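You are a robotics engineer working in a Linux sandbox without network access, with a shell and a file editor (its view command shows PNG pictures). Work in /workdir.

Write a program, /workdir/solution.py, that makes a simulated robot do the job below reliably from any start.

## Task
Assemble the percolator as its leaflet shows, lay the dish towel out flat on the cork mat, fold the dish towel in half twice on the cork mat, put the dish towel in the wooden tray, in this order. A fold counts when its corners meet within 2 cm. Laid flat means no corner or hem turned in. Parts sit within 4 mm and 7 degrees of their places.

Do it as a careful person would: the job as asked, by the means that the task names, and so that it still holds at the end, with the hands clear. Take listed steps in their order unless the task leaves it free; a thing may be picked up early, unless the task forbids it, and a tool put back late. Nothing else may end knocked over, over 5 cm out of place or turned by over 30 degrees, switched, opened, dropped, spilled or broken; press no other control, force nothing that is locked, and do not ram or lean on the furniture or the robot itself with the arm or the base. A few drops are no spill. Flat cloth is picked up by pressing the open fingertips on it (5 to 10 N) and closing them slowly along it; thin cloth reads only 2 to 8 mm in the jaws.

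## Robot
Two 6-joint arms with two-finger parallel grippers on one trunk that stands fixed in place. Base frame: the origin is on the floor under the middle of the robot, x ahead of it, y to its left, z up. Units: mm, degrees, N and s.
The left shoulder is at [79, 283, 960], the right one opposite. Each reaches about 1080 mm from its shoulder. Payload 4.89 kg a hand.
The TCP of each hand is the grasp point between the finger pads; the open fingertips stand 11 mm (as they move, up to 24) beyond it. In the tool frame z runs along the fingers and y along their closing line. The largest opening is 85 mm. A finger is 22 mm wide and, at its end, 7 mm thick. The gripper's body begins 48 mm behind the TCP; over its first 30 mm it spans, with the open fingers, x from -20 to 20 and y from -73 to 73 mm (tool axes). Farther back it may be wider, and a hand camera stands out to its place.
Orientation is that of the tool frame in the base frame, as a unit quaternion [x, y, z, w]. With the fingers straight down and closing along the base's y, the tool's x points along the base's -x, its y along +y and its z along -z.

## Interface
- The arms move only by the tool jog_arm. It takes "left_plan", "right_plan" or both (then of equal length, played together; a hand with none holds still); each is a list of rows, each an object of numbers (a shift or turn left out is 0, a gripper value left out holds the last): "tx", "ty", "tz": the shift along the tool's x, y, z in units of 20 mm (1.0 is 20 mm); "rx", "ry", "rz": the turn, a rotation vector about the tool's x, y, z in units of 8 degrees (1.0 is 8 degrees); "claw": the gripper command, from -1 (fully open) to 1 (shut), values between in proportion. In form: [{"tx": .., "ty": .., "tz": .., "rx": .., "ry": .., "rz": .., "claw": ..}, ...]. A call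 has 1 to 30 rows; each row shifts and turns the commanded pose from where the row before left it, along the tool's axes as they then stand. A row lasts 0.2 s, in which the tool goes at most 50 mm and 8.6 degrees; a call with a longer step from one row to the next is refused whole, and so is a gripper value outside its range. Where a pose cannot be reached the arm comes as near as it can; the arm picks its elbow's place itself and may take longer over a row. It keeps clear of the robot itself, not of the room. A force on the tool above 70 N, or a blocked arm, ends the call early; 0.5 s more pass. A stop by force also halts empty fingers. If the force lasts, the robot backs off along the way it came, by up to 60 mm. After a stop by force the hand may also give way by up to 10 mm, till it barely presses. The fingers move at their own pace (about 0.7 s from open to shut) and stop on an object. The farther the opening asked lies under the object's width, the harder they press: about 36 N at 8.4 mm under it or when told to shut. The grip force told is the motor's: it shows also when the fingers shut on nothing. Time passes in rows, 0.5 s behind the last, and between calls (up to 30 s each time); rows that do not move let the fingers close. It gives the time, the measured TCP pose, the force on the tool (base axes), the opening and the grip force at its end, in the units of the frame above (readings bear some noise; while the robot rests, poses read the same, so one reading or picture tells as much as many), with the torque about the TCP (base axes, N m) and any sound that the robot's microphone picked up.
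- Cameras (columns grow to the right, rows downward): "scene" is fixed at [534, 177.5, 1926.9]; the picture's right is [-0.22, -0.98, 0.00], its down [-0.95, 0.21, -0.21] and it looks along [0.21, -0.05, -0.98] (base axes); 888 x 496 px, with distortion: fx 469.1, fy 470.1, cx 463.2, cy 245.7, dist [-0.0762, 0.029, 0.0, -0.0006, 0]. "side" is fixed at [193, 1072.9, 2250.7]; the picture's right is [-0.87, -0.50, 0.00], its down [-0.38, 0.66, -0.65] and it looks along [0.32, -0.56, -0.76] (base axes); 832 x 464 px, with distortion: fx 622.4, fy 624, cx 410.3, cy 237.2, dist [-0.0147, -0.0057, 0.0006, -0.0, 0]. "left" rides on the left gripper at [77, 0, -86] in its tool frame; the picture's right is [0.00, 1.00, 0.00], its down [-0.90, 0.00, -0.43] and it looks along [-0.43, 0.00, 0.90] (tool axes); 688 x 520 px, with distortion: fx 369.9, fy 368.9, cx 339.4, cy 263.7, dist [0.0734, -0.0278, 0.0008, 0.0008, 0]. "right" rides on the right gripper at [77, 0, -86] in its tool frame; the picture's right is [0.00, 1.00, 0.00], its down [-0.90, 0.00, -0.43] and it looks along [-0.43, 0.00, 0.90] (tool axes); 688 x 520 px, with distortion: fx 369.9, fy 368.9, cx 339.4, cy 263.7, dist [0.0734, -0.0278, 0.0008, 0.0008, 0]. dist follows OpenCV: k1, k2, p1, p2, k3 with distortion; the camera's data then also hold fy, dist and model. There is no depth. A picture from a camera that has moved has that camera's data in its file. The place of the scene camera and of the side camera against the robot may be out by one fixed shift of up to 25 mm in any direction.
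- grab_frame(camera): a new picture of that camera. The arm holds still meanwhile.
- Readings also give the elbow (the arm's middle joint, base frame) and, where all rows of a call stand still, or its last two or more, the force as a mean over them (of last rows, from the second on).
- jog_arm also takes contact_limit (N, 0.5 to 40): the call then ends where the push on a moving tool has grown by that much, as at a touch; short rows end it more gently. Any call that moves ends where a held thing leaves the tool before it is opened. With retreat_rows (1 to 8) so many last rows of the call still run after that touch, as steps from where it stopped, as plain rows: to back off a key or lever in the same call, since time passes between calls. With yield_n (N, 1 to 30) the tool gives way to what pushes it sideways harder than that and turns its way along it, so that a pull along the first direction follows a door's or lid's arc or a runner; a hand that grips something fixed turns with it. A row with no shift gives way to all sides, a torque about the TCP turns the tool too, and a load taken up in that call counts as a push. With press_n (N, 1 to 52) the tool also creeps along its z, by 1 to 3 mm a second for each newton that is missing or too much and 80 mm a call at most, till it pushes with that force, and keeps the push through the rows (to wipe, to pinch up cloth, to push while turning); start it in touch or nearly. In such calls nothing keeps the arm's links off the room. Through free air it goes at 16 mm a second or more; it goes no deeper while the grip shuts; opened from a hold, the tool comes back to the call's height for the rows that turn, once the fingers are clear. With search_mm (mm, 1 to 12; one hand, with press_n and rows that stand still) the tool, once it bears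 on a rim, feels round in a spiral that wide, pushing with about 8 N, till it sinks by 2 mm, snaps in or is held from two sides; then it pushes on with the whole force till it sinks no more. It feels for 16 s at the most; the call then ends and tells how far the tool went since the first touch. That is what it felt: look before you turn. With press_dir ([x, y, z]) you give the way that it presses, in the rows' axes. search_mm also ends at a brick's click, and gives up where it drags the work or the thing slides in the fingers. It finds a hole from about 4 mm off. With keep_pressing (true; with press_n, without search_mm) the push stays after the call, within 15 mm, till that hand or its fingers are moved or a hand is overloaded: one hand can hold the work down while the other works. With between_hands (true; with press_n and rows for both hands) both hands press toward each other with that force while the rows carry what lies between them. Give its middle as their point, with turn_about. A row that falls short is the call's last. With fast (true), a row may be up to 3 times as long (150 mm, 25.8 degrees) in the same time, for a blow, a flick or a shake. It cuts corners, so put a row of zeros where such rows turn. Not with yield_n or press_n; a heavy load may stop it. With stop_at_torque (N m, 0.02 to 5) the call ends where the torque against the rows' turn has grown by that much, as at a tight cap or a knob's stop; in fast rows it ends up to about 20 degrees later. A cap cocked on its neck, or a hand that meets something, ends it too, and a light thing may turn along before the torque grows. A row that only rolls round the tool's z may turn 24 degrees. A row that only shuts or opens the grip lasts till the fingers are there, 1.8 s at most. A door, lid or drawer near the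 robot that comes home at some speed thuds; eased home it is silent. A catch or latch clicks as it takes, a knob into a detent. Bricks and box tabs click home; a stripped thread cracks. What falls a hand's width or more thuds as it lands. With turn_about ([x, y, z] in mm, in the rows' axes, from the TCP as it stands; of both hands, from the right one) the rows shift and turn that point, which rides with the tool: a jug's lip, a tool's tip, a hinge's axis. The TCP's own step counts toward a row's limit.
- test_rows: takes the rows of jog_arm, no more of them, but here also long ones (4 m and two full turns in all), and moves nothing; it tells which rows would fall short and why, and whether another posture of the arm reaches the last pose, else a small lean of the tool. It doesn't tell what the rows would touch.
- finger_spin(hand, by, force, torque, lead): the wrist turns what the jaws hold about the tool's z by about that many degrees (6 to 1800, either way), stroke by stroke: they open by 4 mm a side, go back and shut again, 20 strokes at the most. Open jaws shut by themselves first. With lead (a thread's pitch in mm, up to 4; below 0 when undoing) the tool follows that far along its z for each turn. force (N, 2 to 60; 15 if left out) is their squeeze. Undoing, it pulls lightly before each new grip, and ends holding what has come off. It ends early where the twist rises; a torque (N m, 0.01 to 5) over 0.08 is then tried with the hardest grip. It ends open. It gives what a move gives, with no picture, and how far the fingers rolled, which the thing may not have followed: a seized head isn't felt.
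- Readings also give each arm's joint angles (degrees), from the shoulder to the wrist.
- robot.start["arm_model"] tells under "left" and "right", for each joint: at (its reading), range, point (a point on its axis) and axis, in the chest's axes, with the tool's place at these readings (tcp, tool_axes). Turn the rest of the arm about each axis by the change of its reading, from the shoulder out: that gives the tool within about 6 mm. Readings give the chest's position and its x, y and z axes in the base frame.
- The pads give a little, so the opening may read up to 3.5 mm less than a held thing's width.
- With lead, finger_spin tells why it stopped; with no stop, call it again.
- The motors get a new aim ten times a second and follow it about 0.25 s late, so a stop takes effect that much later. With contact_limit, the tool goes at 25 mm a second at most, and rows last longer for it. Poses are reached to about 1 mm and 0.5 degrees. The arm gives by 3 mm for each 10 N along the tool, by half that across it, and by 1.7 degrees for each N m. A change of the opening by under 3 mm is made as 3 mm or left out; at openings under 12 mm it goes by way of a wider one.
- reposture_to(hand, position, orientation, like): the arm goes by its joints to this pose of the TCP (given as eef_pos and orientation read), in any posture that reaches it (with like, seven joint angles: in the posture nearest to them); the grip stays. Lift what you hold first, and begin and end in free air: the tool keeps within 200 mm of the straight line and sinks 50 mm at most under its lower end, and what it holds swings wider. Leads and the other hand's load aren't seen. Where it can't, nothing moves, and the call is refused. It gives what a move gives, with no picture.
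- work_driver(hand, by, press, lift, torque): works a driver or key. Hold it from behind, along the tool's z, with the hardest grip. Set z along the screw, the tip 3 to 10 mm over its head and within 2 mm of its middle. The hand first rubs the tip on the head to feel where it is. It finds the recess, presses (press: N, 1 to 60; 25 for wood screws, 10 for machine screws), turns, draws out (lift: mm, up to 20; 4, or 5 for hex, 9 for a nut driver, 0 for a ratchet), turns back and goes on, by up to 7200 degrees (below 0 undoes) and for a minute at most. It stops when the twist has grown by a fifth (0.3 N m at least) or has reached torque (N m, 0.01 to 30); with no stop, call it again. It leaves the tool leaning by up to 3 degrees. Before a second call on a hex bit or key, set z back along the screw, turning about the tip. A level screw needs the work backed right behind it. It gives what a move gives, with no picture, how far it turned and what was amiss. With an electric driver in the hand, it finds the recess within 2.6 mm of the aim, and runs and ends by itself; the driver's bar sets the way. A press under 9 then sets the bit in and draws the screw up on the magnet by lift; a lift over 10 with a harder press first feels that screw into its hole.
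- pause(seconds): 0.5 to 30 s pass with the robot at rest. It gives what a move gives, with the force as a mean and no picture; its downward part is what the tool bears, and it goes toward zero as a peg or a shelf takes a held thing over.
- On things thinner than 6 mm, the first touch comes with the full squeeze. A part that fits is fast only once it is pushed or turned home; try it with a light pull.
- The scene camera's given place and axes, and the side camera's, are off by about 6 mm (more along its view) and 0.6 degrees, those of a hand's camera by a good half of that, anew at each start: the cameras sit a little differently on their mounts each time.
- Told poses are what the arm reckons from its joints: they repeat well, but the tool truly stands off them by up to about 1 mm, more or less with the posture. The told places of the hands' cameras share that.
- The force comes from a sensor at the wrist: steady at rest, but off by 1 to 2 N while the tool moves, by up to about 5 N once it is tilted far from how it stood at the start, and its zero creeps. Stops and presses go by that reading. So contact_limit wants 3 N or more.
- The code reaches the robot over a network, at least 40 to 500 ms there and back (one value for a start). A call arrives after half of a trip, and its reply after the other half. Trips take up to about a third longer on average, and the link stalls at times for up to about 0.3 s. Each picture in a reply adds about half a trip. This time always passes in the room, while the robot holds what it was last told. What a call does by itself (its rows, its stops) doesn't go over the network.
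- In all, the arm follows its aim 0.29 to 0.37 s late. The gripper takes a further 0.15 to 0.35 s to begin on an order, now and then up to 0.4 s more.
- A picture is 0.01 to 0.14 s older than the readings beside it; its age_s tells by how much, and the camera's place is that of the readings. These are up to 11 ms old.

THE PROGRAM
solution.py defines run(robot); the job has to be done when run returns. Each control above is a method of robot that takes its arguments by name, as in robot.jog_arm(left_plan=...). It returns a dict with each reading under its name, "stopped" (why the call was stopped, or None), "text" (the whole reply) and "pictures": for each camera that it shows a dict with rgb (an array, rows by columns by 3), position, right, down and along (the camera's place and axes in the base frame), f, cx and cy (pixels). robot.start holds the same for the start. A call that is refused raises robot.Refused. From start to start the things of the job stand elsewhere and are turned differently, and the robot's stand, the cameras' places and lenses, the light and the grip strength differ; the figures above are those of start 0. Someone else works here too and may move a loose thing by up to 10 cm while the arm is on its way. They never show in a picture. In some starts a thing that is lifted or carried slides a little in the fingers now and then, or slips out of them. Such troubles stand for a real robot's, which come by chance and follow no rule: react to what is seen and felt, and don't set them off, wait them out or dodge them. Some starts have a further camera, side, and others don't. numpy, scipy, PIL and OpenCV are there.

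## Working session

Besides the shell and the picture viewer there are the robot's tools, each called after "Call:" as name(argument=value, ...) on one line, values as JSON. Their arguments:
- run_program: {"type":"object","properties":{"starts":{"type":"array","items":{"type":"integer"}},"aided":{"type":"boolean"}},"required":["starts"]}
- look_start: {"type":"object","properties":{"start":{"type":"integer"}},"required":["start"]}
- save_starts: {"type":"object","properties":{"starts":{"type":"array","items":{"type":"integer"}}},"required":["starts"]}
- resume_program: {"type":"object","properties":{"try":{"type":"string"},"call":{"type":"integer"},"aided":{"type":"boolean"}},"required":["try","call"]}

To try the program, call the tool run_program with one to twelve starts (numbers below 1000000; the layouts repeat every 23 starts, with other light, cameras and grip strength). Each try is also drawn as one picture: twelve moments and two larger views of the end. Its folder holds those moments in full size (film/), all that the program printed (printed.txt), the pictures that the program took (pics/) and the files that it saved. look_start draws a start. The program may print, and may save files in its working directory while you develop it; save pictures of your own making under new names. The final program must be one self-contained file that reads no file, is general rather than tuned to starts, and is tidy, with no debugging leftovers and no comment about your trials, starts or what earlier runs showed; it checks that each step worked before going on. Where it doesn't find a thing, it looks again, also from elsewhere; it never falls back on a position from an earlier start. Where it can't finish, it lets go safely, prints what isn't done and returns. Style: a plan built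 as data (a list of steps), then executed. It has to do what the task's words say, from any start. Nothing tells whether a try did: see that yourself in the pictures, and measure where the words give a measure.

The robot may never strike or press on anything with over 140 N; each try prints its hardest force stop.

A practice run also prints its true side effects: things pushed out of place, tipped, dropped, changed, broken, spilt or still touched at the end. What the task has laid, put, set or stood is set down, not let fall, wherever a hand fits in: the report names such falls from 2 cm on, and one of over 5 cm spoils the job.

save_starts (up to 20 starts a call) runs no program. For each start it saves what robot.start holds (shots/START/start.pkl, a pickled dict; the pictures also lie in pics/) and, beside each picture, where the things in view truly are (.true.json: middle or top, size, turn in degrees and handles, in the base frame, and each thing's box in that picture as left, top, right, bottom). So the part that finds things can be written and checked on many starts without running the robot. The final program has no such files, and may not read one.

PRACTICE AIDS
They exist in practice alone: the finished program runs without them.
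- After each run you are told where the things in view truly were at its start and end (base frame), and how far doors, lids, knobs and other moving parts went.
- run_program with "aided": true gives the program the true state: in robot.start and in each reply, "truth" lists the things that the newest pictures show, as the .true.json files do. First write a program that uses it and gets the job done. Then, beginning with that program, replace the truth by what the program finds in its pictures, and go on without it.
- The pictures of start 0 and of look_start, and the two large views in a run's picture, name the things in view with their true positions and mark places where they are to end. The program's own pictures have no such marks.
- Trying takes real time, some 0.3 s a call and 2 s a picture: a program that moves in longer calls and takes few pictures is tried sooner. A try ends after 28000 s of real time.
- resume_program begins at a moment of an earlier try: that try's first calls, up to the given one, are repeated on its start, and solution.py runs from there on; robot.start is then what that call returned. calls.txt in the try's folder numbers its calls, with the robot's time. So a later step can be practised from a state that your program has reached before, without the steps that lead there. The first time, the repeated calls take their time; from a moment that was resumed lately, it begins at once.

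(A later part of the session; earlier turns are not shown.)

```bash
cd /workdir && cat > t_to.py <<'E'
import glob,re,sys,ast,numpy as np
for run in sys.argv[1:]:
  for d in sorted(glob.glob(f'runs/{run}*')):
    out=[]; step=None; ev=[]
    for l in open(d+'/log.txt'):
        if l.startswith('STEP'): step=l.split()[1]; ev=[]
        m=re.search(r'l(\[.*?\]) w(\S+) r(\[.*?\]) w(\S+)',l)
        if m: P=[np.array(ast.literal_eval(m[k])) for k in (1,3)]
        if l.startswith('TOWEL') and 'no truth' not in l and step=='lay':
            t=l.split()[1]; C=np.array(ast.literal_eval(l.split()[2])); ev.append((t,C,P))
            if t=='view':
                names=[e[0] for e in ev]
                if names[:2]==['slid','held'] and 'laid' in names:
                    s=''
                    for h in (0,1):
                        k=int(np.argmin(np.linalg.norm(ev[1][1]-ev[1][2][h],axis=1)))
                        if k%2: s+=f"{'LR'[h]}{k} {ev[0][1][k,0]-589},{ev[0][1][k,2]-740}>{(ev[1][1][k]-ev[1][2][h])[0]},{abs((ev[1][1][k]-ev[1][2][h])[1])}>z{C[k,2]-745}"
                    out.append(s)
                ev=[]
    print(d[5:8],d[14:],' | '.join(out))
E
python3 t_to.py 040 041 042
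```

```text
040 109 R3 -14,-3>9,29>z0 | L1 -21,6>3,11>z0
040 110 L3 -15,-8>8,17>z0
040 111 L3 -14,-8>9,16>z1
040 117 L1 -14,-4>11,22>z0
040 120 R1 -13,-9>6,7>z1
040 121 R3 -17,-6>6,13>z1
040 122 L1 -15,-6>8,24>z0
040 123 L3 -16,-10>3,15>z0
040 124 L3 -16,-9>4,13>z2
040 125 L3 -12,-15>18,12>z8 | R1 -11,-12>10,12>z11
041 126 L3 -15,-9>9,13>z0 | R1 -15,-9>7,1>z7
041 127 R1 -14,-8>9,10>z1
041 128 L3 -14,-8>10,17>z3 | R1 -7,-12>23,6>z7 | L3 -12,-9>9,15>z3 | R1 -2,-11>21,3>z6 | L3 -13,-10>7,14>z3 | R1 -4,-11>22,2>z6
041 129 L3 -15,-5>9,15>z0 | R1 -13,-10>19,14>z3
041 130 R1 -13,-8>11,13>z2 | L3 -15,-5>8,14>z0 | R1 -5,-13>21,9>z14 | L3 -15,-9>5,17>z0 | R1 -4,-15>21,11>z19 | L3 -15,-10>5,14>z0 | R1 -4,-15>20,13>z19
041 131 R1 -15,-7>11,14>z0
041 132 R3 -15,-5>8,14>z1 | L1 -16,-8>5,13>z0
041 133 L3 -15,-8>8,14>z0 | R1 -15,-7>10,13>z0
041 134 L3 -14,-7>10,17>z3 | R1 -13,-9>16,10>z5
041 135 L3 -14,-8>10,15>z3 | R1 -15,-10>6,14>z2
041 136 L3 -16,-7>8,15>z0 | R1 -5,-13>21,4>z7 | L3 -14,-7>7,16>z0 | R1 -2,-12>17,7>z8 | L3 -15,-6>7,15>z0 | R1 -3,-13>18,4>z7
041 137 L3 -14,-7>8,15>z2 | R1 -5,-11>22,5>z7 | L3 -14,-9>7,16>z2 | R1 -4,-9>21,2>z7 | L3 -14,-10>6,14>z2
042 138 R1 -13,-10>17,14>z1
042 139 L3 -16,-3>8,17>z0 | R1 -13,-9>17,14>z2
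042 140 R3 -15,-4>9,16>z0
042 141 L3 -15,-8>8,12>z0 | R1 -16,-7>8,15>z0 | L3 -14,-8>8,14>z0
042 142 L3 -16,-7>10,22>z2 | R1 -5,-13>23,7>z7 | L3 -14,-10>8,13>z0
042 143 R1 -14,-13>21,5>z16 | L3 -18,-8>4,13>z0 | R1 -3,-14>21,8>z19
042 144 L1 -18,-5>6,13>z0
042 145 R3 -16,-5>8,17>z0
042 146 R1 -16,-10>8,14>z0 | L3 -17,-10>7,12>z1
042 147 L3 -16,-9>6,19>z0 | R1 -15,-7>9,13>z1
042 148 L3 -14,-8>8,14>z1 | R1 -14,-10>11,14>z2
042 149 L3 -16,-9>6,14>z0 | R1 -12,-8>3,1>z2
```

```bash
cd /workdir && ls && wc -l p/* && cat p/00_head.py p/01_note.py && cat mk.sh final.py
```

```text
dev.py
dev_run_towel.py
ed.py
final.py
lg.sh
lg2.sh
lg3.py
lr.sh
mk.sh
mock.py
mock2.py
mock3.py
mont_runs.py
montage.py
mp.py
ov.py
p
p_v17
p_v35
p_v37
p_v38
p_v39
p_v40
pdev.py
pics
pl.sh
queue.txt
runs
shots
show_truth.py
solution.py
src
start0
sumlog.py
t_c3.py
t_c4.py
t_c5.py
t_corner.py
t_cu.py
t_curl.py
t_dbg.py
t_diag.py
t_diag2.py
t_f2.py
t_fit.py
t_fl.py
t_fl3.py
t_fl4.py
t_flap.py
t_flap2.py
t_flat.py
t_hem.py
t_low.py
t_low2.py
t_off.py
t_off2.py
t_p.py
t_part.py
t_sh.py
t_st.py
t_st2.py
t_sw.py
t_tip.py
t_to.py
t_tray.py
t_tray2.py
t_zoom.py
tools.py
tv.py
tv2.py
v
views.py
x
   75 p/00_head.py
   48 p/01_note.py
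  244 p/10_shot.py
  227 p/20_towel_sight.py
   41 p/25_part_sight.py
  162 p/30_arms.py
   84 p/40_table.py
  230 p/45_percolator.py
  518 p/50_towel.py
   60 p/60_plan.py
 1689 total
"""Assembles the percolator, then spreads the dish towel, folds it twice and puts it in the tray.

All lengths are in mm and all angles in degrees, in the robot's base frame.
"""
from collections.abc import Callable
from dataclasses import dataclass
from functools import partial
from itertools import combinations, permutations

import cv2
import numpy as np
from scipy import ndimage
from scipy.optimize import least_squares
from scipy.spatial.transform import Rotation

SIDE = {"left": 1, "right": -1}
OTHER = {"left": "right", "right": "left"}
UP = np.array([0.0, 0.0, 1.0])


class Trouble(Exception):
    """A step did not come out as it should."""


class Spoiled(Trouble):
    """What earlier steps had achieved is lost."""


# ---------------------------------------------------------------- geometry

def unit(v):
    v = np.asarray(v, float)
    return v / np.linalg.norm(v)


def heading(angle):
    """The level unit vector at this angle from the base's x."""
    return np.array([np.cos(np.radians(angle)), np.sin(np.radians(angle)), 0.0])


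def angle_of(v):
    return float(np.degrees(np.arctan2(v[1], v[0])))


def wrap(angle, period=360):
    return (angle + period / 2) % period - period / 2


def at(point, z):
    return np.array([point[0], point[1], z], float)


def gap(a, b):
    """The distance of two points as seen from above."""
    return float(np.hypot(a[0] - b[0], a[1] - b[1]))


def turn(axis, angle):
    return Rotation.from_rotvec(unit(axis) * angle, degrees=True).as_matrix()


def down(yaw=0.0):
    """Fingers straight down; at yaw 0 they close along y and the camera is on the robot's side."""
    return turn(UP, yaw) @ np.diag([-1.0, 1.0, -1.0])


def lean(frame, toward, angle):
    """The tool frame tipped so that the wrist moves toward this bearing."""
    return turn(np.cross(UP, heading(toward)), angle) @ frame


def ahead(yaw, tilt):
    """Fingers raised by tilt from straight down toward the bearing yaw, the camera under them."""
    return lean(down(yaw), yaw + 180, tilt)



def note(*a):
    import sys
    if 'dev' in sys.modules: print(*a)
    else:
        with np.printoptions(precision=1, suppress=True, linewidth=250), open('log.txt', 'a') as f: print(*a, file=f)


def note_state(arms):
    import time, inspect
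    L = arms.state
    who = [f.function for f in inspect.stack(0)[2:12] if f.function not in ('move', 'jog')][0]
    note(' .', who, 'r%.0f' % (time.time() - note_state.t0), 't%.0f' % L['time_s'], (L['stopped'] or '')[:70],
         *[f"{h[0]}{np.round(L[h+'_eef_pos']).astype(int).tolist()} w{L[h+'_width']}".replace(', ', ',') for h in SIDE])
import time as _t
note_state.t0 = _t.time()


def note_towel(arms, tag):
    for t in arms.state.get('truth', []):
        if t['name'] == 'dish towel':
            C = np.array(t['own_corners']); far = max(np.linalg.norm(a - b) for a in C for b in C)
            note('TOWEL', tag, str(C.astype(int).tolist()).replace(', ', ','), t['lies_open'], t['top_z'], 'spread %.0f' % far)
            return C
    note('TOWEL', tag, 'no truth')

import random
RND = random.SystemRandom()
V = {}


def note_parts(arms, part, tag):
    out = []
    for t in arms.state.get('truth', []):
        if t['name'] == part.name: out.append(f"{np.round(t['centre']).astype(int).tolist()} tilt {t['tilt']} z {t['foot_top_z'][0]:.0f}")
    for t in arms.state.get('truth', []):
        if t['name'] == 'coffee pot': out.append('pot %s' % np.round(np.array(t['centre'][:2]) - 11.5 * heading(t['yaw'])[:2], 1).tolist())
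    note('PART', part.name, tag, *out)


def note_seen(arms, seen):
    shape = seen.rectangle(); d = np.abs(shape.beyond(seen.outline))
    C = note_towel(arms, "view")
    extra = ''
    if C is not None:
        extra = 'sides %s' % [round(np.linalg.norm(C[a] - C[b])) for a, b in ((0, 1), (1, 2), (2, 3), (3, 0), (0, 2), (1, 3))]
    note("  seen", shape.middle.round(), "b%.0f %.0fx%.0f stray %.1f/%.0f area %.2f" % (shape.bearing, shape.length, shape.width, np.percentile(d, 97), d.max(), seen.area / 121300), 'blunt', np.round(seen.bluntness()).astype(int), seen.whole, extra)
#!/bin/bash
cd /workdir; cat p/*.py $1 > solution.py; python3 -m pyflakes solution.py 2>/dev/null; python3 -c "import ast;ast.parse(open('solution.py').read())"; wc -l solution.py
import glob,re,ast
out=[]
for f in sorted(glob.glob('p/*.py')):
    if '01_note' in f: continue
    for l in open(f).read().split('\n')[:-1]:
        s=l.strip()
        if s.startswith(('note(','note_','if seen.area: note',"if V.get(",'if _t.time()')): continue
        out.append(l.replace('if not V: ',''))
txt=re.sub(r'\n{4,}','\n\n\n','\n'.join(out)).rstrip()+'\n'
assert not re.search(r'\bnote|\bV\b\.|RND|truth',txt)
ast.parse(txt); open('solution.py','w').write(txt)
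print(len(txt.split('\n')),'lines; longest',max(map(len,txt.split('\n'))))
```

```bash
cd /workdir && cat p/50_towel.py
```

```text
# ---------------------------------------------------------------- handling the towel

HANG_HEIGHT = 1500.0
EMPTY_GRIP, JAMMED_GRIP = 0.8, 14.0
PINCH_OPENING = 42.0
OVERHANG, TIP_OVERHANG, PRESS_INSET = 18.0, 22.0, 34.0
FLAP_LENGTH = TOWEL_LENGTH * TOWEL_WIDTH / np.hypot(TOWEL_LENGTH, TOWEL_WIDTH)


def through(pairs):
    """Each hand's way through a list of poses for both hands."""
    return {hand: [poses[hand] for poses in pairs] for hand in SIDE}


class Towel:
    """Spreading, folding and stowing the towel."""

    def __init__(self, arms, table):
        self.arms, self.table = arms, table
        self.spot = self.seen = self.seen_at = None
        self.open_side = self.open_end = None
        self.stalled = False

    @property
    def middle(self):
        """Where the towel is spread: on the mat, toward the side away from the percolator."""
        return self.table.mat.middle + (-35, -45)

    def view(self):
        """The towel from above, sought where it was left and then farther to both sides."""
        if self.seen_at is self.arms.state:
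            return self.seen
        spot = self.middle if self.spot is None else self.spot
        for middle in (spot, self.middle - (0, 300), self.middle + (0, 260)):
            for height in (LOOK_HEIGHT, LOOK_HEIGHT + 130):
                seen = LyingTowel(self.table.overview(middle, height), middle, self.table.mat_z + 2)
                if seen.area and (seen.whole or height > LOOK_HEIGHT):
                    self.seen, self.seen_at, self.spot = seen, self.arms.state, seen.middle
                    note_seen(self.arms, seen)
                    return seen
                middle = seen.middle
        raise Trouble("the towel was not found")

    def expect(self, form):
        seen = self.view()
        if not seen.lies_as(form):
            raise Spoiled(f"the towel does not lie {form.name}")
        return seen

    def holds(self, hand):
        return EMPTY_GRIP < self.arms.opening(hand) < JAMMED_GRIP

    def check_hold(self, hands):
        note_towel(self.arms, "held")
        for hand in hands:
            if not self.holds(hand):
                raise Trouble(f"the {hand} hand has no cloth in its fingers")

    def pinch(self, grips):
        """Pinches up a ridge of flat cloth with each hand at its (place, bearing of the camera).

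        Where reach asks for it, the hands lean alike about their closing lines, so that both fingertips bear.
        """
        def pose(hand, angle):
            place, camera = grips[hand]
            frame = lean(down(camera + 180), 180 + wrap(camera - 180, 180), angle)
            return by_fingertips(at(place, self.table.mat_z + 3.5), frame)

        angle = next((angle for angle in range(0, 25, 2)
                      if all(arm_plane(hand, *pose(hand, angle))[1] <= LONGEST_STRETCH - 2 for hand in grips)), 24)
        poses = {hand: pose(hand, angle) for hand in grips}
        self.arms.move({hand: [(place + 130 * UP, frame), (place + 25 * UP, frame)]
                        for hand, (place, frame) in poses.items()}, opening=PINCH_OPENING)
        self.arms.grip([min(grips, key=lambda hand: poses[hand][0][0])], PINCH_OPENING - 4)
        self.arms.move(poses, pace=15)
        self.arms.pinch(grips)
        self.check_hold(grips)

    def let_go(self):
        """Lowers whatever cloth the hands hold onto the mat, opens them and lifts them clear."""
        for hand in sorted(SIDE, key=lambda hand: -self.arms.place(hand)[2]):
            if self.holds(hand) and self.arms.place(hand)[2] > self.table.mat_z + 70:
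                self.lower(hand)
                self.spot = self.middle
        self.arms.grip(SIDE, 45)
        self.arms.withdraw(self.table.mat_z + 190)

    def lower(self, hand):
        other, side = OTHER[hand], SIDE[hand]
        high = np.clip(self.arms.place(hand)[2], self.table.mat_z + 200, self.table.mat_z + 480)
        aside = at(self.middle + (-60, -side * 330), self.table.mat_z + 330)
        if self.holds(other):
            aside = at(self.middle + (0, -side * 150), self.table.mat_z + 45)
        self.arms.move({hand: [(at(self.middle + (60, side * 110), high), self.held(hand, 50)),
                               (at(self.middle + (0, side * 110), self.table.mat_z + 45), facing(hand))],
                        other: [(at(aside, min(high, aside[2] + 300)), self.held(other, 50)), (aside, facing(other))]})

    # -- from a heap to two corners

    def hang_pose(self, hand):
        place = at([self.middle[0], np.clip(self.table.mat.middle[1], -50, 40)], HANG_HEIGHT)
        return place, self.held(hand, 60, 25)

    @staticmethod
    def held(hand, tilt, inward=0):
        """The frame in which a hand holds hanging cloth: fingers tipped forward and turned inward."""
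        yaw = -SIDE[hand] * inward
        return lean(facing(hand, yaw), yaw + 180, tilt)

    @staticmethod
    def level_view(hand, point, inward, distance):
        frame = ahead(-SIDE[hand] * inward, 65)
        return point - distance * heading(-SIDE[hand] * inward) - frame @ CAMERA_PLACE, frame

    def hang_up(self, hand, first):
        """Raises the held towel, by way of the pose 'first', while the other hand turns to watch it."""
        place, frame = self.hang_pose(hand)
        watcher = OTHER[hand]
        self.arms.move({hand: [first, (place, frame)],
                        watcher: [self.arms.shifted(watcher, 0), self.level_view(watcher, at(place, 1080), 35, 400)]},
                       ramp=6, rest=4)
        self.spot = self.middle
        self.check_hold([hand])

    def lowest_corner(self, hand):
        """Where the hanging towel's lowest corner is, from level views of it."""
        guess, rays = at(self.arms.place(OTHER[hand]), 1080), []
        for inward, distance in ((35, 400), (55, 300), (15, 300), (45, 260), (25, 260)):
            self.arms.move({hand: self.level_view(hand, guess, inward, distance)}, rest=2, opening=FULL_OPENING)
            ray = hanging_tip(self.arms.look(hand), guess)
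            if ray is None:
                continue
            rays.append(ray)
            if len(rays) < 3:
                guess[2] = ray[0][2] + ray[1][2] * gap(guess, ray[0]) / np.hypot(*ray[1][:2])
                guess[2] = np.clip(guess[2], HANG_HEIGHT - 560, HANG_HEIGHT - 200)
                continue
            point, miss = min((meeting_point(some) for some in combinations(rays, 3)), key=lambda found: found[1])
            note("  tip", point, "miss %.1f" % miss, len(rays))
            if miss < 6 and gap(point, guess) < 160:
                return point
        raise Trouble("the hanging towel's lowest corner was not found")

    def take_lowest_corner(self, hand):
        """Grips that corner; gives the distance between the hands."""
        frame = ahead(-35 * SIDE[hand], 85)
        for above, beyond in ((16, -6), (20, 6), (27, 2)):
            place = self.lowest_corner(hand) + above * UP + beyond * frame[:, 2]
            note_towel(self.arms, "hanging")
            self.arms.move({hand: [(place - 110 * frame[:, 2], frame), (place, frame)]}, ramp=2, rest=1)
            self.arms.grip([hand], 0)
            if self.holds(hand):
                return float(np.linalg.norm(self.arms.place("left") - self.arms.place("right")))
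            self.arms.move({hand: self.arms.shifted(hand, -120 * frame[:, 2])}, opening=FULL_OPENING, rest=3)
        raise Trouble("the hanging corner could not be gripped")

    def hand_over(self, taker, span):
        """The taker becomes the upper hand; the other lets go below it."""
        giver, side = OTHER[taker], SIDE[taker]
        line, span = at(self.hang_pose(taker)[0], 1190), min(0.8 * span, 330)
        across = np.array([0.0, side, 0.0])
        self.arms.move({taker: [(line + span / 2 * across, self.held(taker, 70, 30)),
                                (line + 20 * across, self.held(taker, 60, 25))],
                        giver: [(line - span / 2 * across, self.held(giver, 60, 30)),
                                (line + 20 * across - 0.7 * span * (across + UP), self.held(giver, 50, 30))]})
        self.arms.grip([giver], FULL_OPENING)
        self.hang_up(taker, self.arms.shifted(taker, 60 * UP))

    def pick_up(self):
        """Pinches the heap near its end, clear of the tray's walls, and hangs it up; gives the hand."""
        seen = self.view()
        reach = np.linalg.norm(seen.outline - seen.middle, axis=1) - 0.3 * (seen.outline[:, 0] - seen.middle[0])
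        edge = seen.outline[np.argmax(reach)]
        inward = unit(seen.grid.xy[seen.mask & (np.linalg.norm(seen.grid.xy - edge, axis=2) < 90)].mean(axis=0) - edge)
        places = seen.grid.xy[(seen.depth > min(14, 0.7 * seen.depth.max()))]
        unsafe = (np.abs(self.table.tray.beyond(places) + 4) < 50) | (places[:, 0] < self.table.front + 35)
        place = places[np.argmin(np.linalg.norm(places - edge - 54 * inward, axis=1) + 1000 * unsafe)]
        hand, frame = "left" if place[1] > 60 else "right", down(wrap(angle_of(inward), 180))
        aside = at(self.middle + (-150, -SIDE[hand] * 380), self.table.mat_z + 300)
        self.arms.move({OTHER[hand]: (aside, ahead(SIDE[hand] * 30, 40)),
                        hand: (at(place, self.table.mat_z + 150), frame)}, opening=54)
        self.arms.move({hand: (at(place, self.table.mat_z + 60), frame)})
        self.arms.move({hand: (at(place, self.table.mat_z + 10), frame)}, contact=4)
        self.arms.pinch([hand])
        self.check_hold([hand])
        self.hang_up(hand, self.arms.shifted(hand, 130 * UP))
        return hand

    def open_out(self):
        """Gets hold of two opposite corners; gives the distance between the hands."""
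        upper = self.pick_up()
        for turn_over in range(4):
            span = self.take_lowest_corner(OTHER[upper])
            note("  span", round(span))
            if turn_over > 0 and span > TOWEL_LENGTH:
                return span
            upper = OTHER[upper]
            self.hand_over(upper, span)
        raise Trouble("no two opposite corners were caught")

    # -- from two corners to flat

    def holding_line(self, x, y, height, span, tilt, cornered=()):
        """Both hands' poses, span apart about y, with the fingertips at this height over the mat.

        A hand that holds a corner caught hanging leans inward, so that the cloth leaves its fingers downward.
        """
        return {hand: by_fingertips(np.array([x, y + side * span / 2, self.table.mat_z + height]),
                                    lean(self.held(hand, tilt), -90 * side, 22 * (hand in cornered)))
                for hand, side in SIDE.items()}

    def draw_over_edge(self, lift, y, span, end, height, cornered=()):
        """Takes the towel through the poses 'lift', lets it hang before the table and draws it onto the mat.

        The table's edge keeps the trailing corners from tucking under.
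        """
        front = self.table.front
        lines = [self.holding_line(x, y, z, span, tilt, cornered) for x, z, tilt in (
            (front - 35, TOWEL_WIDTH + 25, 15), (front - 35, 130, 5), (front + 60, 55, -10),
            (end - 45, height + 10, -12), (end, height, -12))]
        self.arms.move(through(lift + lines[:1]), pace=36, ramp=4, rest=3)
        self.spot = self.middle
        note_towel(self.arms, "hung")
        self.arms.move(through(lines[1:]), pace=32, ramp=2)
        self.check_hold(SIDE)

    def lay_in_flaps(self, span):
        """Lays the towel down by its diagonal, so that its two flaps point to the robot."""
        line, y = self.hang_pose("left")[0], self.table.mat.middle[1] - 40
        apart = {hand: (np.array([line[0], line[1] + side * 170, 1250 if self.arms.place(hand)[2] > 1300 else 1120]),
                        self.held(hand, 62, 15)) for hand, side in SIDE.items()}
        level = self.holding_line(self.table.front + 110, y, 400, span + 12, 35, SIDE)
        self.draw_over_edge([apart, level], y, span + 12, self.table.front + FLAP_LENGTH + 22, 38, SIDE)

    def take_flap_corner(self):
        """One hand lets go, slides the upper flap's corner over the table's edge and grips it; gives that hand."""
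        z = self.table.mat_z + 2
        crease = at((self.arms.place("left") + self.arms.place("right")) / 2, z)
        hand = upper_flap(self.arms.look("scene"), crease)
        keeper, guess = OTHER[hand], crease[:2] + (-FLAP_LENGTH, 85 * SIDE[hand])
        self.arms.grip([hand], 35)
        self.arms.move({hand: self.arms.shifted(hand, 130 * UP)})
        self.arms.move({hand: viewpoint(at(guess + (50, 0), z), facing(hand), 330)}, rest=2, opening=FULL_OPENING)
        seen = LyingTowel([self.arms.look(hand)], guess + (50, 0), z, (150, 200))
        note_towel(self.arms, "flaps"); note("  flap", hand, guess, self.arms.place(keeper), [(t.place, round(t.angle), round(gap(t.place, self.arms.place(keeper)))) for t in (seen.tips() if seen.area else []) if gap(t.place, guess) < 130])
        tips = [tip for tip in (seen.tips() if seen.area else []) if gap(tip.place, guess) < 100 and tip.angle < 120
                and TOWEL_LENGTH - 70 < gap(tip.place, self.arms.place(keeper)) < TOWEL_LENGTH + 5]
        if not tips:
            raise Trouble("no corner of a flap lies free")
        tip = min(tips, key=lambda tip: gap(tip.place, guess) + tip.angle / 2)
        shift, inward = np.array([self.table.front - TIP_OVERHANG - tip.place[0], 0]), heading(tip.inward)[:2]
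        press = tip.place + (TIP_OVERHANG + PRESS_INSET - OVERHANG + 1) * inward / max(inward[0], 0.8)
        self.arms.move({keeper: self.arms.shifted(keeper, at(shift, -8))})
        self.slide({hand: [(press, facing(hand)), (press + shift, facing(hand))]})
        note_towel(self.arms, "slid")
        self.grip_faces({hand: tip.place[1] + 15 * inward[1]})
        return hand

    def raised(self, hand):
        """The pose that lifts cloth just gripped at the table's edge."""
        return by_fingertips(np.array([self.table.front, self.arms.place(hand)[1], self.table.mat_z + 130]),
                             self.held(hand, 50))

    def lay_by_hem(self, lift, span, cornered=()):
        """Draws the towel onto the mat by the long hem that the hands hold, and lets it go."""
        end = self.middle[0] + TOWEL_WIDTH / 2 - OVERHANG - 5
        self.draw_over_edge(lift, self.middle[1], span, end, 18, cornered)
        self.release(heading(0), 9)

    def unfold_flaps(self):
        """Lifts the upper flap's long hem high, so that the lower flap falls open, and lays the towel down."""
        hand = self.take_flap_corner()
        keeper, span = OTHER[hand], TOWEL_LENGTH - 34
        lift = [{hand: self.raised(hand), keeper: self.arms.shifted(keeper, np.array([-30, 0, 100]))},
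                self.holding_line(self.table.front + 50, self.middle[1], 480, span, 25, [keeper]),
                self.holding_line(self.table.front - 35, self.middle[1], 470, span, 15, [keeper])]
        self.lay_by_hem(lift, span, [keeper])

    def open_hem(self):
        """The ends of the near hem, if the towel lies open enough to be taken by it; else None."""
        if self.view().area < 0.6 * TOWEL_LENGTH * TOWEL_WIDTH:
            return None
        self.draw_in()
        seen = self.view()
        if seen.lies_as(ROUGHLY_FLAT) and abs(seen.rectangle().bearing) > 55:
            return seen.ends(near=True)
        return seen.near_hem()

    def turn_over(self):
        """Takes the near hem by its faces and spreads the towel again, the other side up."""
        corners = self.open_hem()
        if corners is None:
            raise Trouble("the towel's near hem does not lie open")
        ys = self.take_near_edge(corners, 16)
        self.grip_faces(ys)
        self.lay_by_hem([{hand: self.raised(hand) for hand in SIDE}], ys["left"] - ys["right"])

    def spread(self, attempt):
        """Works the towel flat: by two opposite corners, then by one long hem, then by the other.

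        The cloth lies a little askew, which shifts the layers of the first fold along its crease. The side
        up for which the second fold takes this shift back (1) is liked best; on the other (-1) a curled corner
        does least harm.
        """
        if self.stalled or self.open_hem() is None:
            self.stalled = False
            self.lay_in_flaps(self.open_out())
            self.unfold_flaps()
        for form, side_up in ((FLAT, 1), (FLAT, 1), (FLAT, 0), (FLAT, 0), (NEARLY_FLAT, -1), (NEARLY_FLAT, 0)):
            self.turn_over()
            seen = self.view()
            skew = SIDE[self.leading_hand(seen)] * seen.middle_line()[1]
            note("  skew", round(skew, 2))
            if seen.lies_as(form) and self.table.mat.beyond(seen.outline).max() < 0 and side_up * skew >= 0:
                return
        self.stalled = True
        raise Trouble("the towel would not lie flat")

    # -- taking an edge by its faces

    def slide(self, ways, opening=0.0, force=7):
        """Presses the fingertips on the cloth and slides it; each way is a list of (place, frame)."""
        def poses(way, height):
            return [by_fingertips(at(place, self.table.mat_z + height), frame, opening) for place, frame in way]

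        self.arms.move({hand: poses(way[:1], 110) + poses(way[:1], 35) for hand, way in ways.items()}, opening=opening)
        self.arms.move({hand: poses(way[:1], 6) for hand, way in ways.items()}, pace=15)
        self.arms.move({hand: poses(way[1:], 6) for hand, way in ways.items()}, pace=12, press=force, rest=1)
        self.arms.move({hand: self.arms.shifted(hand, 60 * UP) for hand in ways})

    def draw_in(self):
        """Draws cloth that hangs over the table's front edge back onto the top, by its far corners."""
        for _ in range(2):
            seen = self.view()
            if seen.outline[:, 0].min() < self.table.front:
                places = seen.grid.xy[seen.depth > 22]
                corners = {hand: places[np.argmax(places @ (1, 2 * side))] for hand, side in SIDE.items()}
                note("  draw in", corners)
                self.slide({hand: [(place, facing(hand)), (place + (38, 0), facing(hand))]
                            for hand, place in corners.items()})

    def splayed(self, hand, tilt, splay):
        """The frame for an edge that runs along y, the wrist set outward by splay."""
        return lean(self.held(hand, 90, splay), 0, 90 - tilt)

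    def above_edge(self, hand, y, splay):
        """The pose from which a hand goes down before the table's front edge."""
        return by_fingertips(np.array([self.table.front - 41, y, self.table.mat_z + 73]), self.splayed(hand, 45, splay))

    def grip_faces(self, ys, splay=0):
        """Grips, at these y, the cloth that hangs over the table's front edge."""
        def way(hand, tilt):
            frame = self.splayed(hand, tilt, splay)
            tips = np.array([self.table.front - 1 - splay / 6, ys[hand], self.table.mat_z - 2])
            return [self.above_edge(hand, ys[hand], splay),
                    by_fingertips(tips - 40 * frame[:, 2], frame), by_fingertips(tips, frame)]

        def flattest(hand):
            ways = [way(hand, tilt) for tilt in range(80, 49, -2)]
            return next((w for w in ways if max(arm_plane(hand, *pose)[2] for pose in w) < SHARPEST_BEND), ways[-1])

        self.arms.move({hand: flattest(hand) for hand in ys}, pace=30, opening=64)
        self.arms.grip(ys, 0)
        self.check_hold(ys)

    def take_near_edge(self, corners, inset):
        """Slides the edge between two corners over the table's front and grips it near both ends."""
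        along = unit(corners["left"] - corners["right"])
        inward = np.array([along[1], -along[0]])
        middle, half = (corners["left"] + corners["right"]) / 2, gap(*corners.values()) / 2 - inset
        goal = np.array([self.table.front - OVERHANG, middle[1]])
        self.slide({hand: [(middle + side * half * along + PRESS_INSET * inward, facing(hand, angle_of(inward))),
                           (goal + (PRESS_INSET, side * (half + 1)), facing(hand))] for hand, side in SIDE.items()})
        self.spot = self.spot + goal - middle
        note_towel(self.arms, "slid")
        return {hand: middle[1] + side * half for hand, side in SIDE.items()}

    def release(self, way, drop=-5):
        """Opens the fingers on an edge just laid down and strokes it flat along the way, sinking by drop."""
        note_towel(self.arms, "laid")
        self.arms.move({hand: self.arms.shifted(hand, 3 * UP) for hand in SIDE}, opening=18, rest=3)
        self.arms.move({hand: [self.arms.shifted(hand, 30 * way - (drop + 3) * UP), self.arms.shifted(hand, 38 * way + 80 * UP)]
                        for hand in SIDE}, pace=25)

    # -- folding

    @staticmethod
    def leading_hand(seen):
        """The hand that reaches the flat towel's far hem; the first crease is carried toward its side."""
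        return "left" if seen.middle[1] > 0 else "right"

    def fold_once(self, attempt):
        """Lifts the towel along its middle line, so that it hangs in half, and lays it down."""
        seen = self.expect(NEARLY_FLAT)
        shape, far, crease = seen.rectangle(), self.leading_hand(seen), seen.middle_line()[0]
        way, span = heading(90 * SIDE[far]), shape.width - 50
        middle, hanging = at(shape.middle, self.table.mat_z), shape.length / 2 - 8

        def pair(point, bearing, tilt=0, reach=span + 1):
            frame = lean(down(bearing), angle_of(way), tilt)
            return {hand: by_fingertips(point + (1 if hand == far else -1) * reach / 2 * heading(bearing), frame) for hand in SIDE}

        self.arms.move(through([pair(middle + (-30, 0, 200), -45 * -SIDE[far], 0, span + 70),
                                pair(middle + (-30, 0, 160), crease, 0, span + 20)]), opening=PINCH_OPENING)
        self.pinch({hand: (shape.middle + (1 if hand == far else -1) * span / 2 * heading(crease)[:2], crease + 180)
                    for hand in SIDE})
        self.spot = np.array([self.table.mat.middle[0] - MAT_SIZE[0] / 2 + TOWEL_WIDTH / 2 + 10, 55 * SIDE[far]])
        self.open_side = -SIDE[far]
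        end = at(self.spot, self.table.mat_z + 8) + (shape.length / 4 - PINCH_OPENING / 2) * way
        stations = [end - back * way + height * UP for back, height in (
            (hanging + 66, hanging + 4), (hanging + 48, hanging - 15), (hanging - 10, hanging - 27), (30, 26), (0, 0))]
        top = hanging + 22
        self.arms.move(through([pair(middle + (-12, 0, 0.55 * top), crease), pair(middle + (-20, 0, top), crease, 10),
                                pair(stations[0] + 8 * UP, 0, 30)]), pace=30, ramp=3, rest=2)
        self.check_hold(SIDE)
        self.arms.move(through([pair(station, 0, tilt) for station, tilt in zip(stations, (30, 30, 30, 30, 35))]), pace=30, ramp=2)
        note_towel(self.arms, "laid")
        self.arms.move({hand: self.arms.shifted(hand, 5 * UP) for hand in SIDE}, opening=24, rest=2)
        self.arms.move({hand: [self.arms.shifted(hand, 25 * way + 10 * UP), self.arms.shifted(hand, 40 * way + 90 * UP)]
                        for hand in SIDE})
        self.arms.move(through([pair(at(self.spot + (-30, 0), self.table.mat_z + 230), 45 * SIDE[far], 0, span + 70)]))
        self.expect(HALVED)

    def fold_again(self, attempt):
        """Takes the near edge by its faces and carries it over onto the far one."""
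        inset, depth, splay = 22, OVERHANG - 3, 9
        self.draw_in()
        ys = self.take_near_edge(self.expect(ROUGHLY_HALVED).ends(near=True), inset)
        goals = self.view().ends(near=False)
        self.arms.move({hand: self.above_edge(hand, ys[hand], splay) for hand in SIDE}, pace=30, rest=1)
        before = self.arms.look("scene")
        self.grip_faces(ys, splay)
        after = self.arms.look("scene")
        for hand, side in SIDE.items():
            goals[hand] += drift(before, after, at(goals[hand] - (55, 40 * side), self.table.mat_z))
        along = unit(goals["left"] - goals["right"])
        onward = np.array([along[1], -along[0], 0])
        goal = (goals["left"] + goals["right"]) / 2 - depth * onward[:2] + 5 * self.open_side * along
        half, ways = (ys["left"] - ys["right"]) / 2, {}
        for hand, side in SIDE.items():
            start = np.array([self.table.front - 2, ys[hand], self.table.mat_z])
            end = at(goal + side * half * along, self.table.mat_z + 9)
            ways[hand] = [by_fingertips(start + part * (end - start) + height * UP, self.splayed(hand, tilt, splay))
                          for part, height, tilt in zip((.12, .3, .5, .72, .9, 1), (45, 90, 118, 95, 50, 0), (55, 30, 5, -12, -12, -12))]
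        self.arms.move(ways, pace=22, ramp=2)
        self.release(onward)
        self.spot = (goals["left"] + goals["right"]) / 2 - (TOWEL_WIDTH / 4, 0)
        self.open_end = 90.0 * self.open_side
        self.expect(QUARTERED)

    # -- into the tray

    def bundle(self):
        """The folded towel's outline; the bearing of its open end is kept up to date."""
        shape = self.expect(QUARTERED).rectangle()
        self.open_end += wrap(shape.bearing - self.open_end, 180)
        return shape

    def draw_open_end(self, shape, x):
        """Draws the bundle by its open end, in a curve, till that end faces the robot at this x; gives its y."""
        outward, bend = heading(self.open_end)[:2], wrap(180 - self.open_end)
        start = shape.middle + (shape.length / 2 - PRESS_INSET) * outward
        goal = np.array([x + PRESS_INSET, shape.middle[1] + (shape.length / 2 + abs(bend) / 2) * outward[1]])
        pull = start + gap(start, goal) * 0.4 * outward, goal + (gap(start, goal) * 0.4, 0)
        way = []
        for part in np.linspace(0, 1, 6):
            weights = [(1 - part) ** 3, 3 * (1 - part) ** 2 * part, 3 * (1 - part) * part ** 2, part ** 3]
            way.append((weights @ np.array([start, *pull, goal]), down(-bend * (1 - min(1, 1.25 * part)))))
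        self.arms.move({"left": (at(self.middle + (-170, 440), self.table.mat_z + 300), facing("left"))})
        self.slide({"right": way}, FULL_OPENING)
        self.spot, self.open_end = goal + (shape.length / 2 - PRESS_INSET, 0), self.open_end + 0.6 * bend
        note_towel(self.arms, "slid")
        return goal[1]

    def lay_in_tray(self, y, length, offset):
        """Carries the bundle by the end held at this y and trails it into the tray.

        A short drag with the fingers nearly level evens out the layers, which fan out when they are bent.
        """
        floor, free = self.table.mat_z - MAT_THICKNESS + TRAY_FLOOR, length - OVERHANG + 2
        edge, far = np.array([self.table.front, y, floor]), at(self.table.tray.middle + (length / 2, offset), floor)
        swung = far - (0, 0.5 * offset, 0)
        way = [by_fingertips(place + (x, 0, z), self.held("right", tilt)) for place, x, z, tilt in (
            (edge, 40, 120, 55), (edge, 150, free + 63, 30), (swung, 2, free + 63, 25), (swung, 2, free + 5, 25),
            (swung, -18, free - 22, 25), (far, 18 - free, 54, 68), (far, 14 - free, 35, 50), (far, 11 - free, 14, 30))]
        self.arms.move({"right": way[:2]}, pace=28, ramp=3, rest=1)
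        self.check_hold(["right"])
        self.spot = self.table.tray.middle
        self.arms.move({"right": way[2]}, pace=28, ramp=4, rest=3)
        self.check_hold(["right"])
        self.arms.move({"right": way[3:6]}, pace=22, ramp=2, rest=1)
        note_towel(self.arms, "level")
        self.arms.move({"right": way[6:]}, pace=15, ramp=2)
        self.check_hold(["right"])
        self.arms.move({"right": self.arms.shifted("right", 3 * UP)}, opening=18, rest=3)
        self.arms.move({"right": [self.arms.shifted("right", np.array(shift)) for shift in ([-22, 0, 14], [-30, 0, 120])]},
                       pace=20)

    def stow(self, attempt):
        """Turns the bundle's open end to the robot, takes all four layers there and lays it in the tray."""
        tray, shape = self.table.tray, self.bundle()
        if tray.beyond(self.seen.outline).min() < 5:
            raise Spoiled("the towel has fallen on the tray")
        if abs(wrap(180 - self.open_end)) > 25:
            self.draw_open_end(shape, self.table.front + 40)
            shape = self.bundle()
        offset = 30 * self.open_side
        y = self.draw_open_end(shape, self.table.front - OVERHANG) + offset
        self.grip_faces({"right": y})
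        self.lay_in_tray(y, shape.length, offset)
        self.arms.move({"right": (at(tray.middle + (-10, 20), LOOK_HEIGHT - 30), facing("right"))},
                       rest=2, opening=FULL_OPENING)
        seen = LyingTowel([self.arms.look("right")], tray.middle, self.table.mat_z + 9, (190, 160), on_wood=True)
        if seen.area: note_seen(self.arms, seen)
        if not (seen.area and seen.lies_as(STOWED) and tray.beyond(seen.outline).max() < -5):
            raise Spoiled("the towel does not lie folded inside the tray")
```

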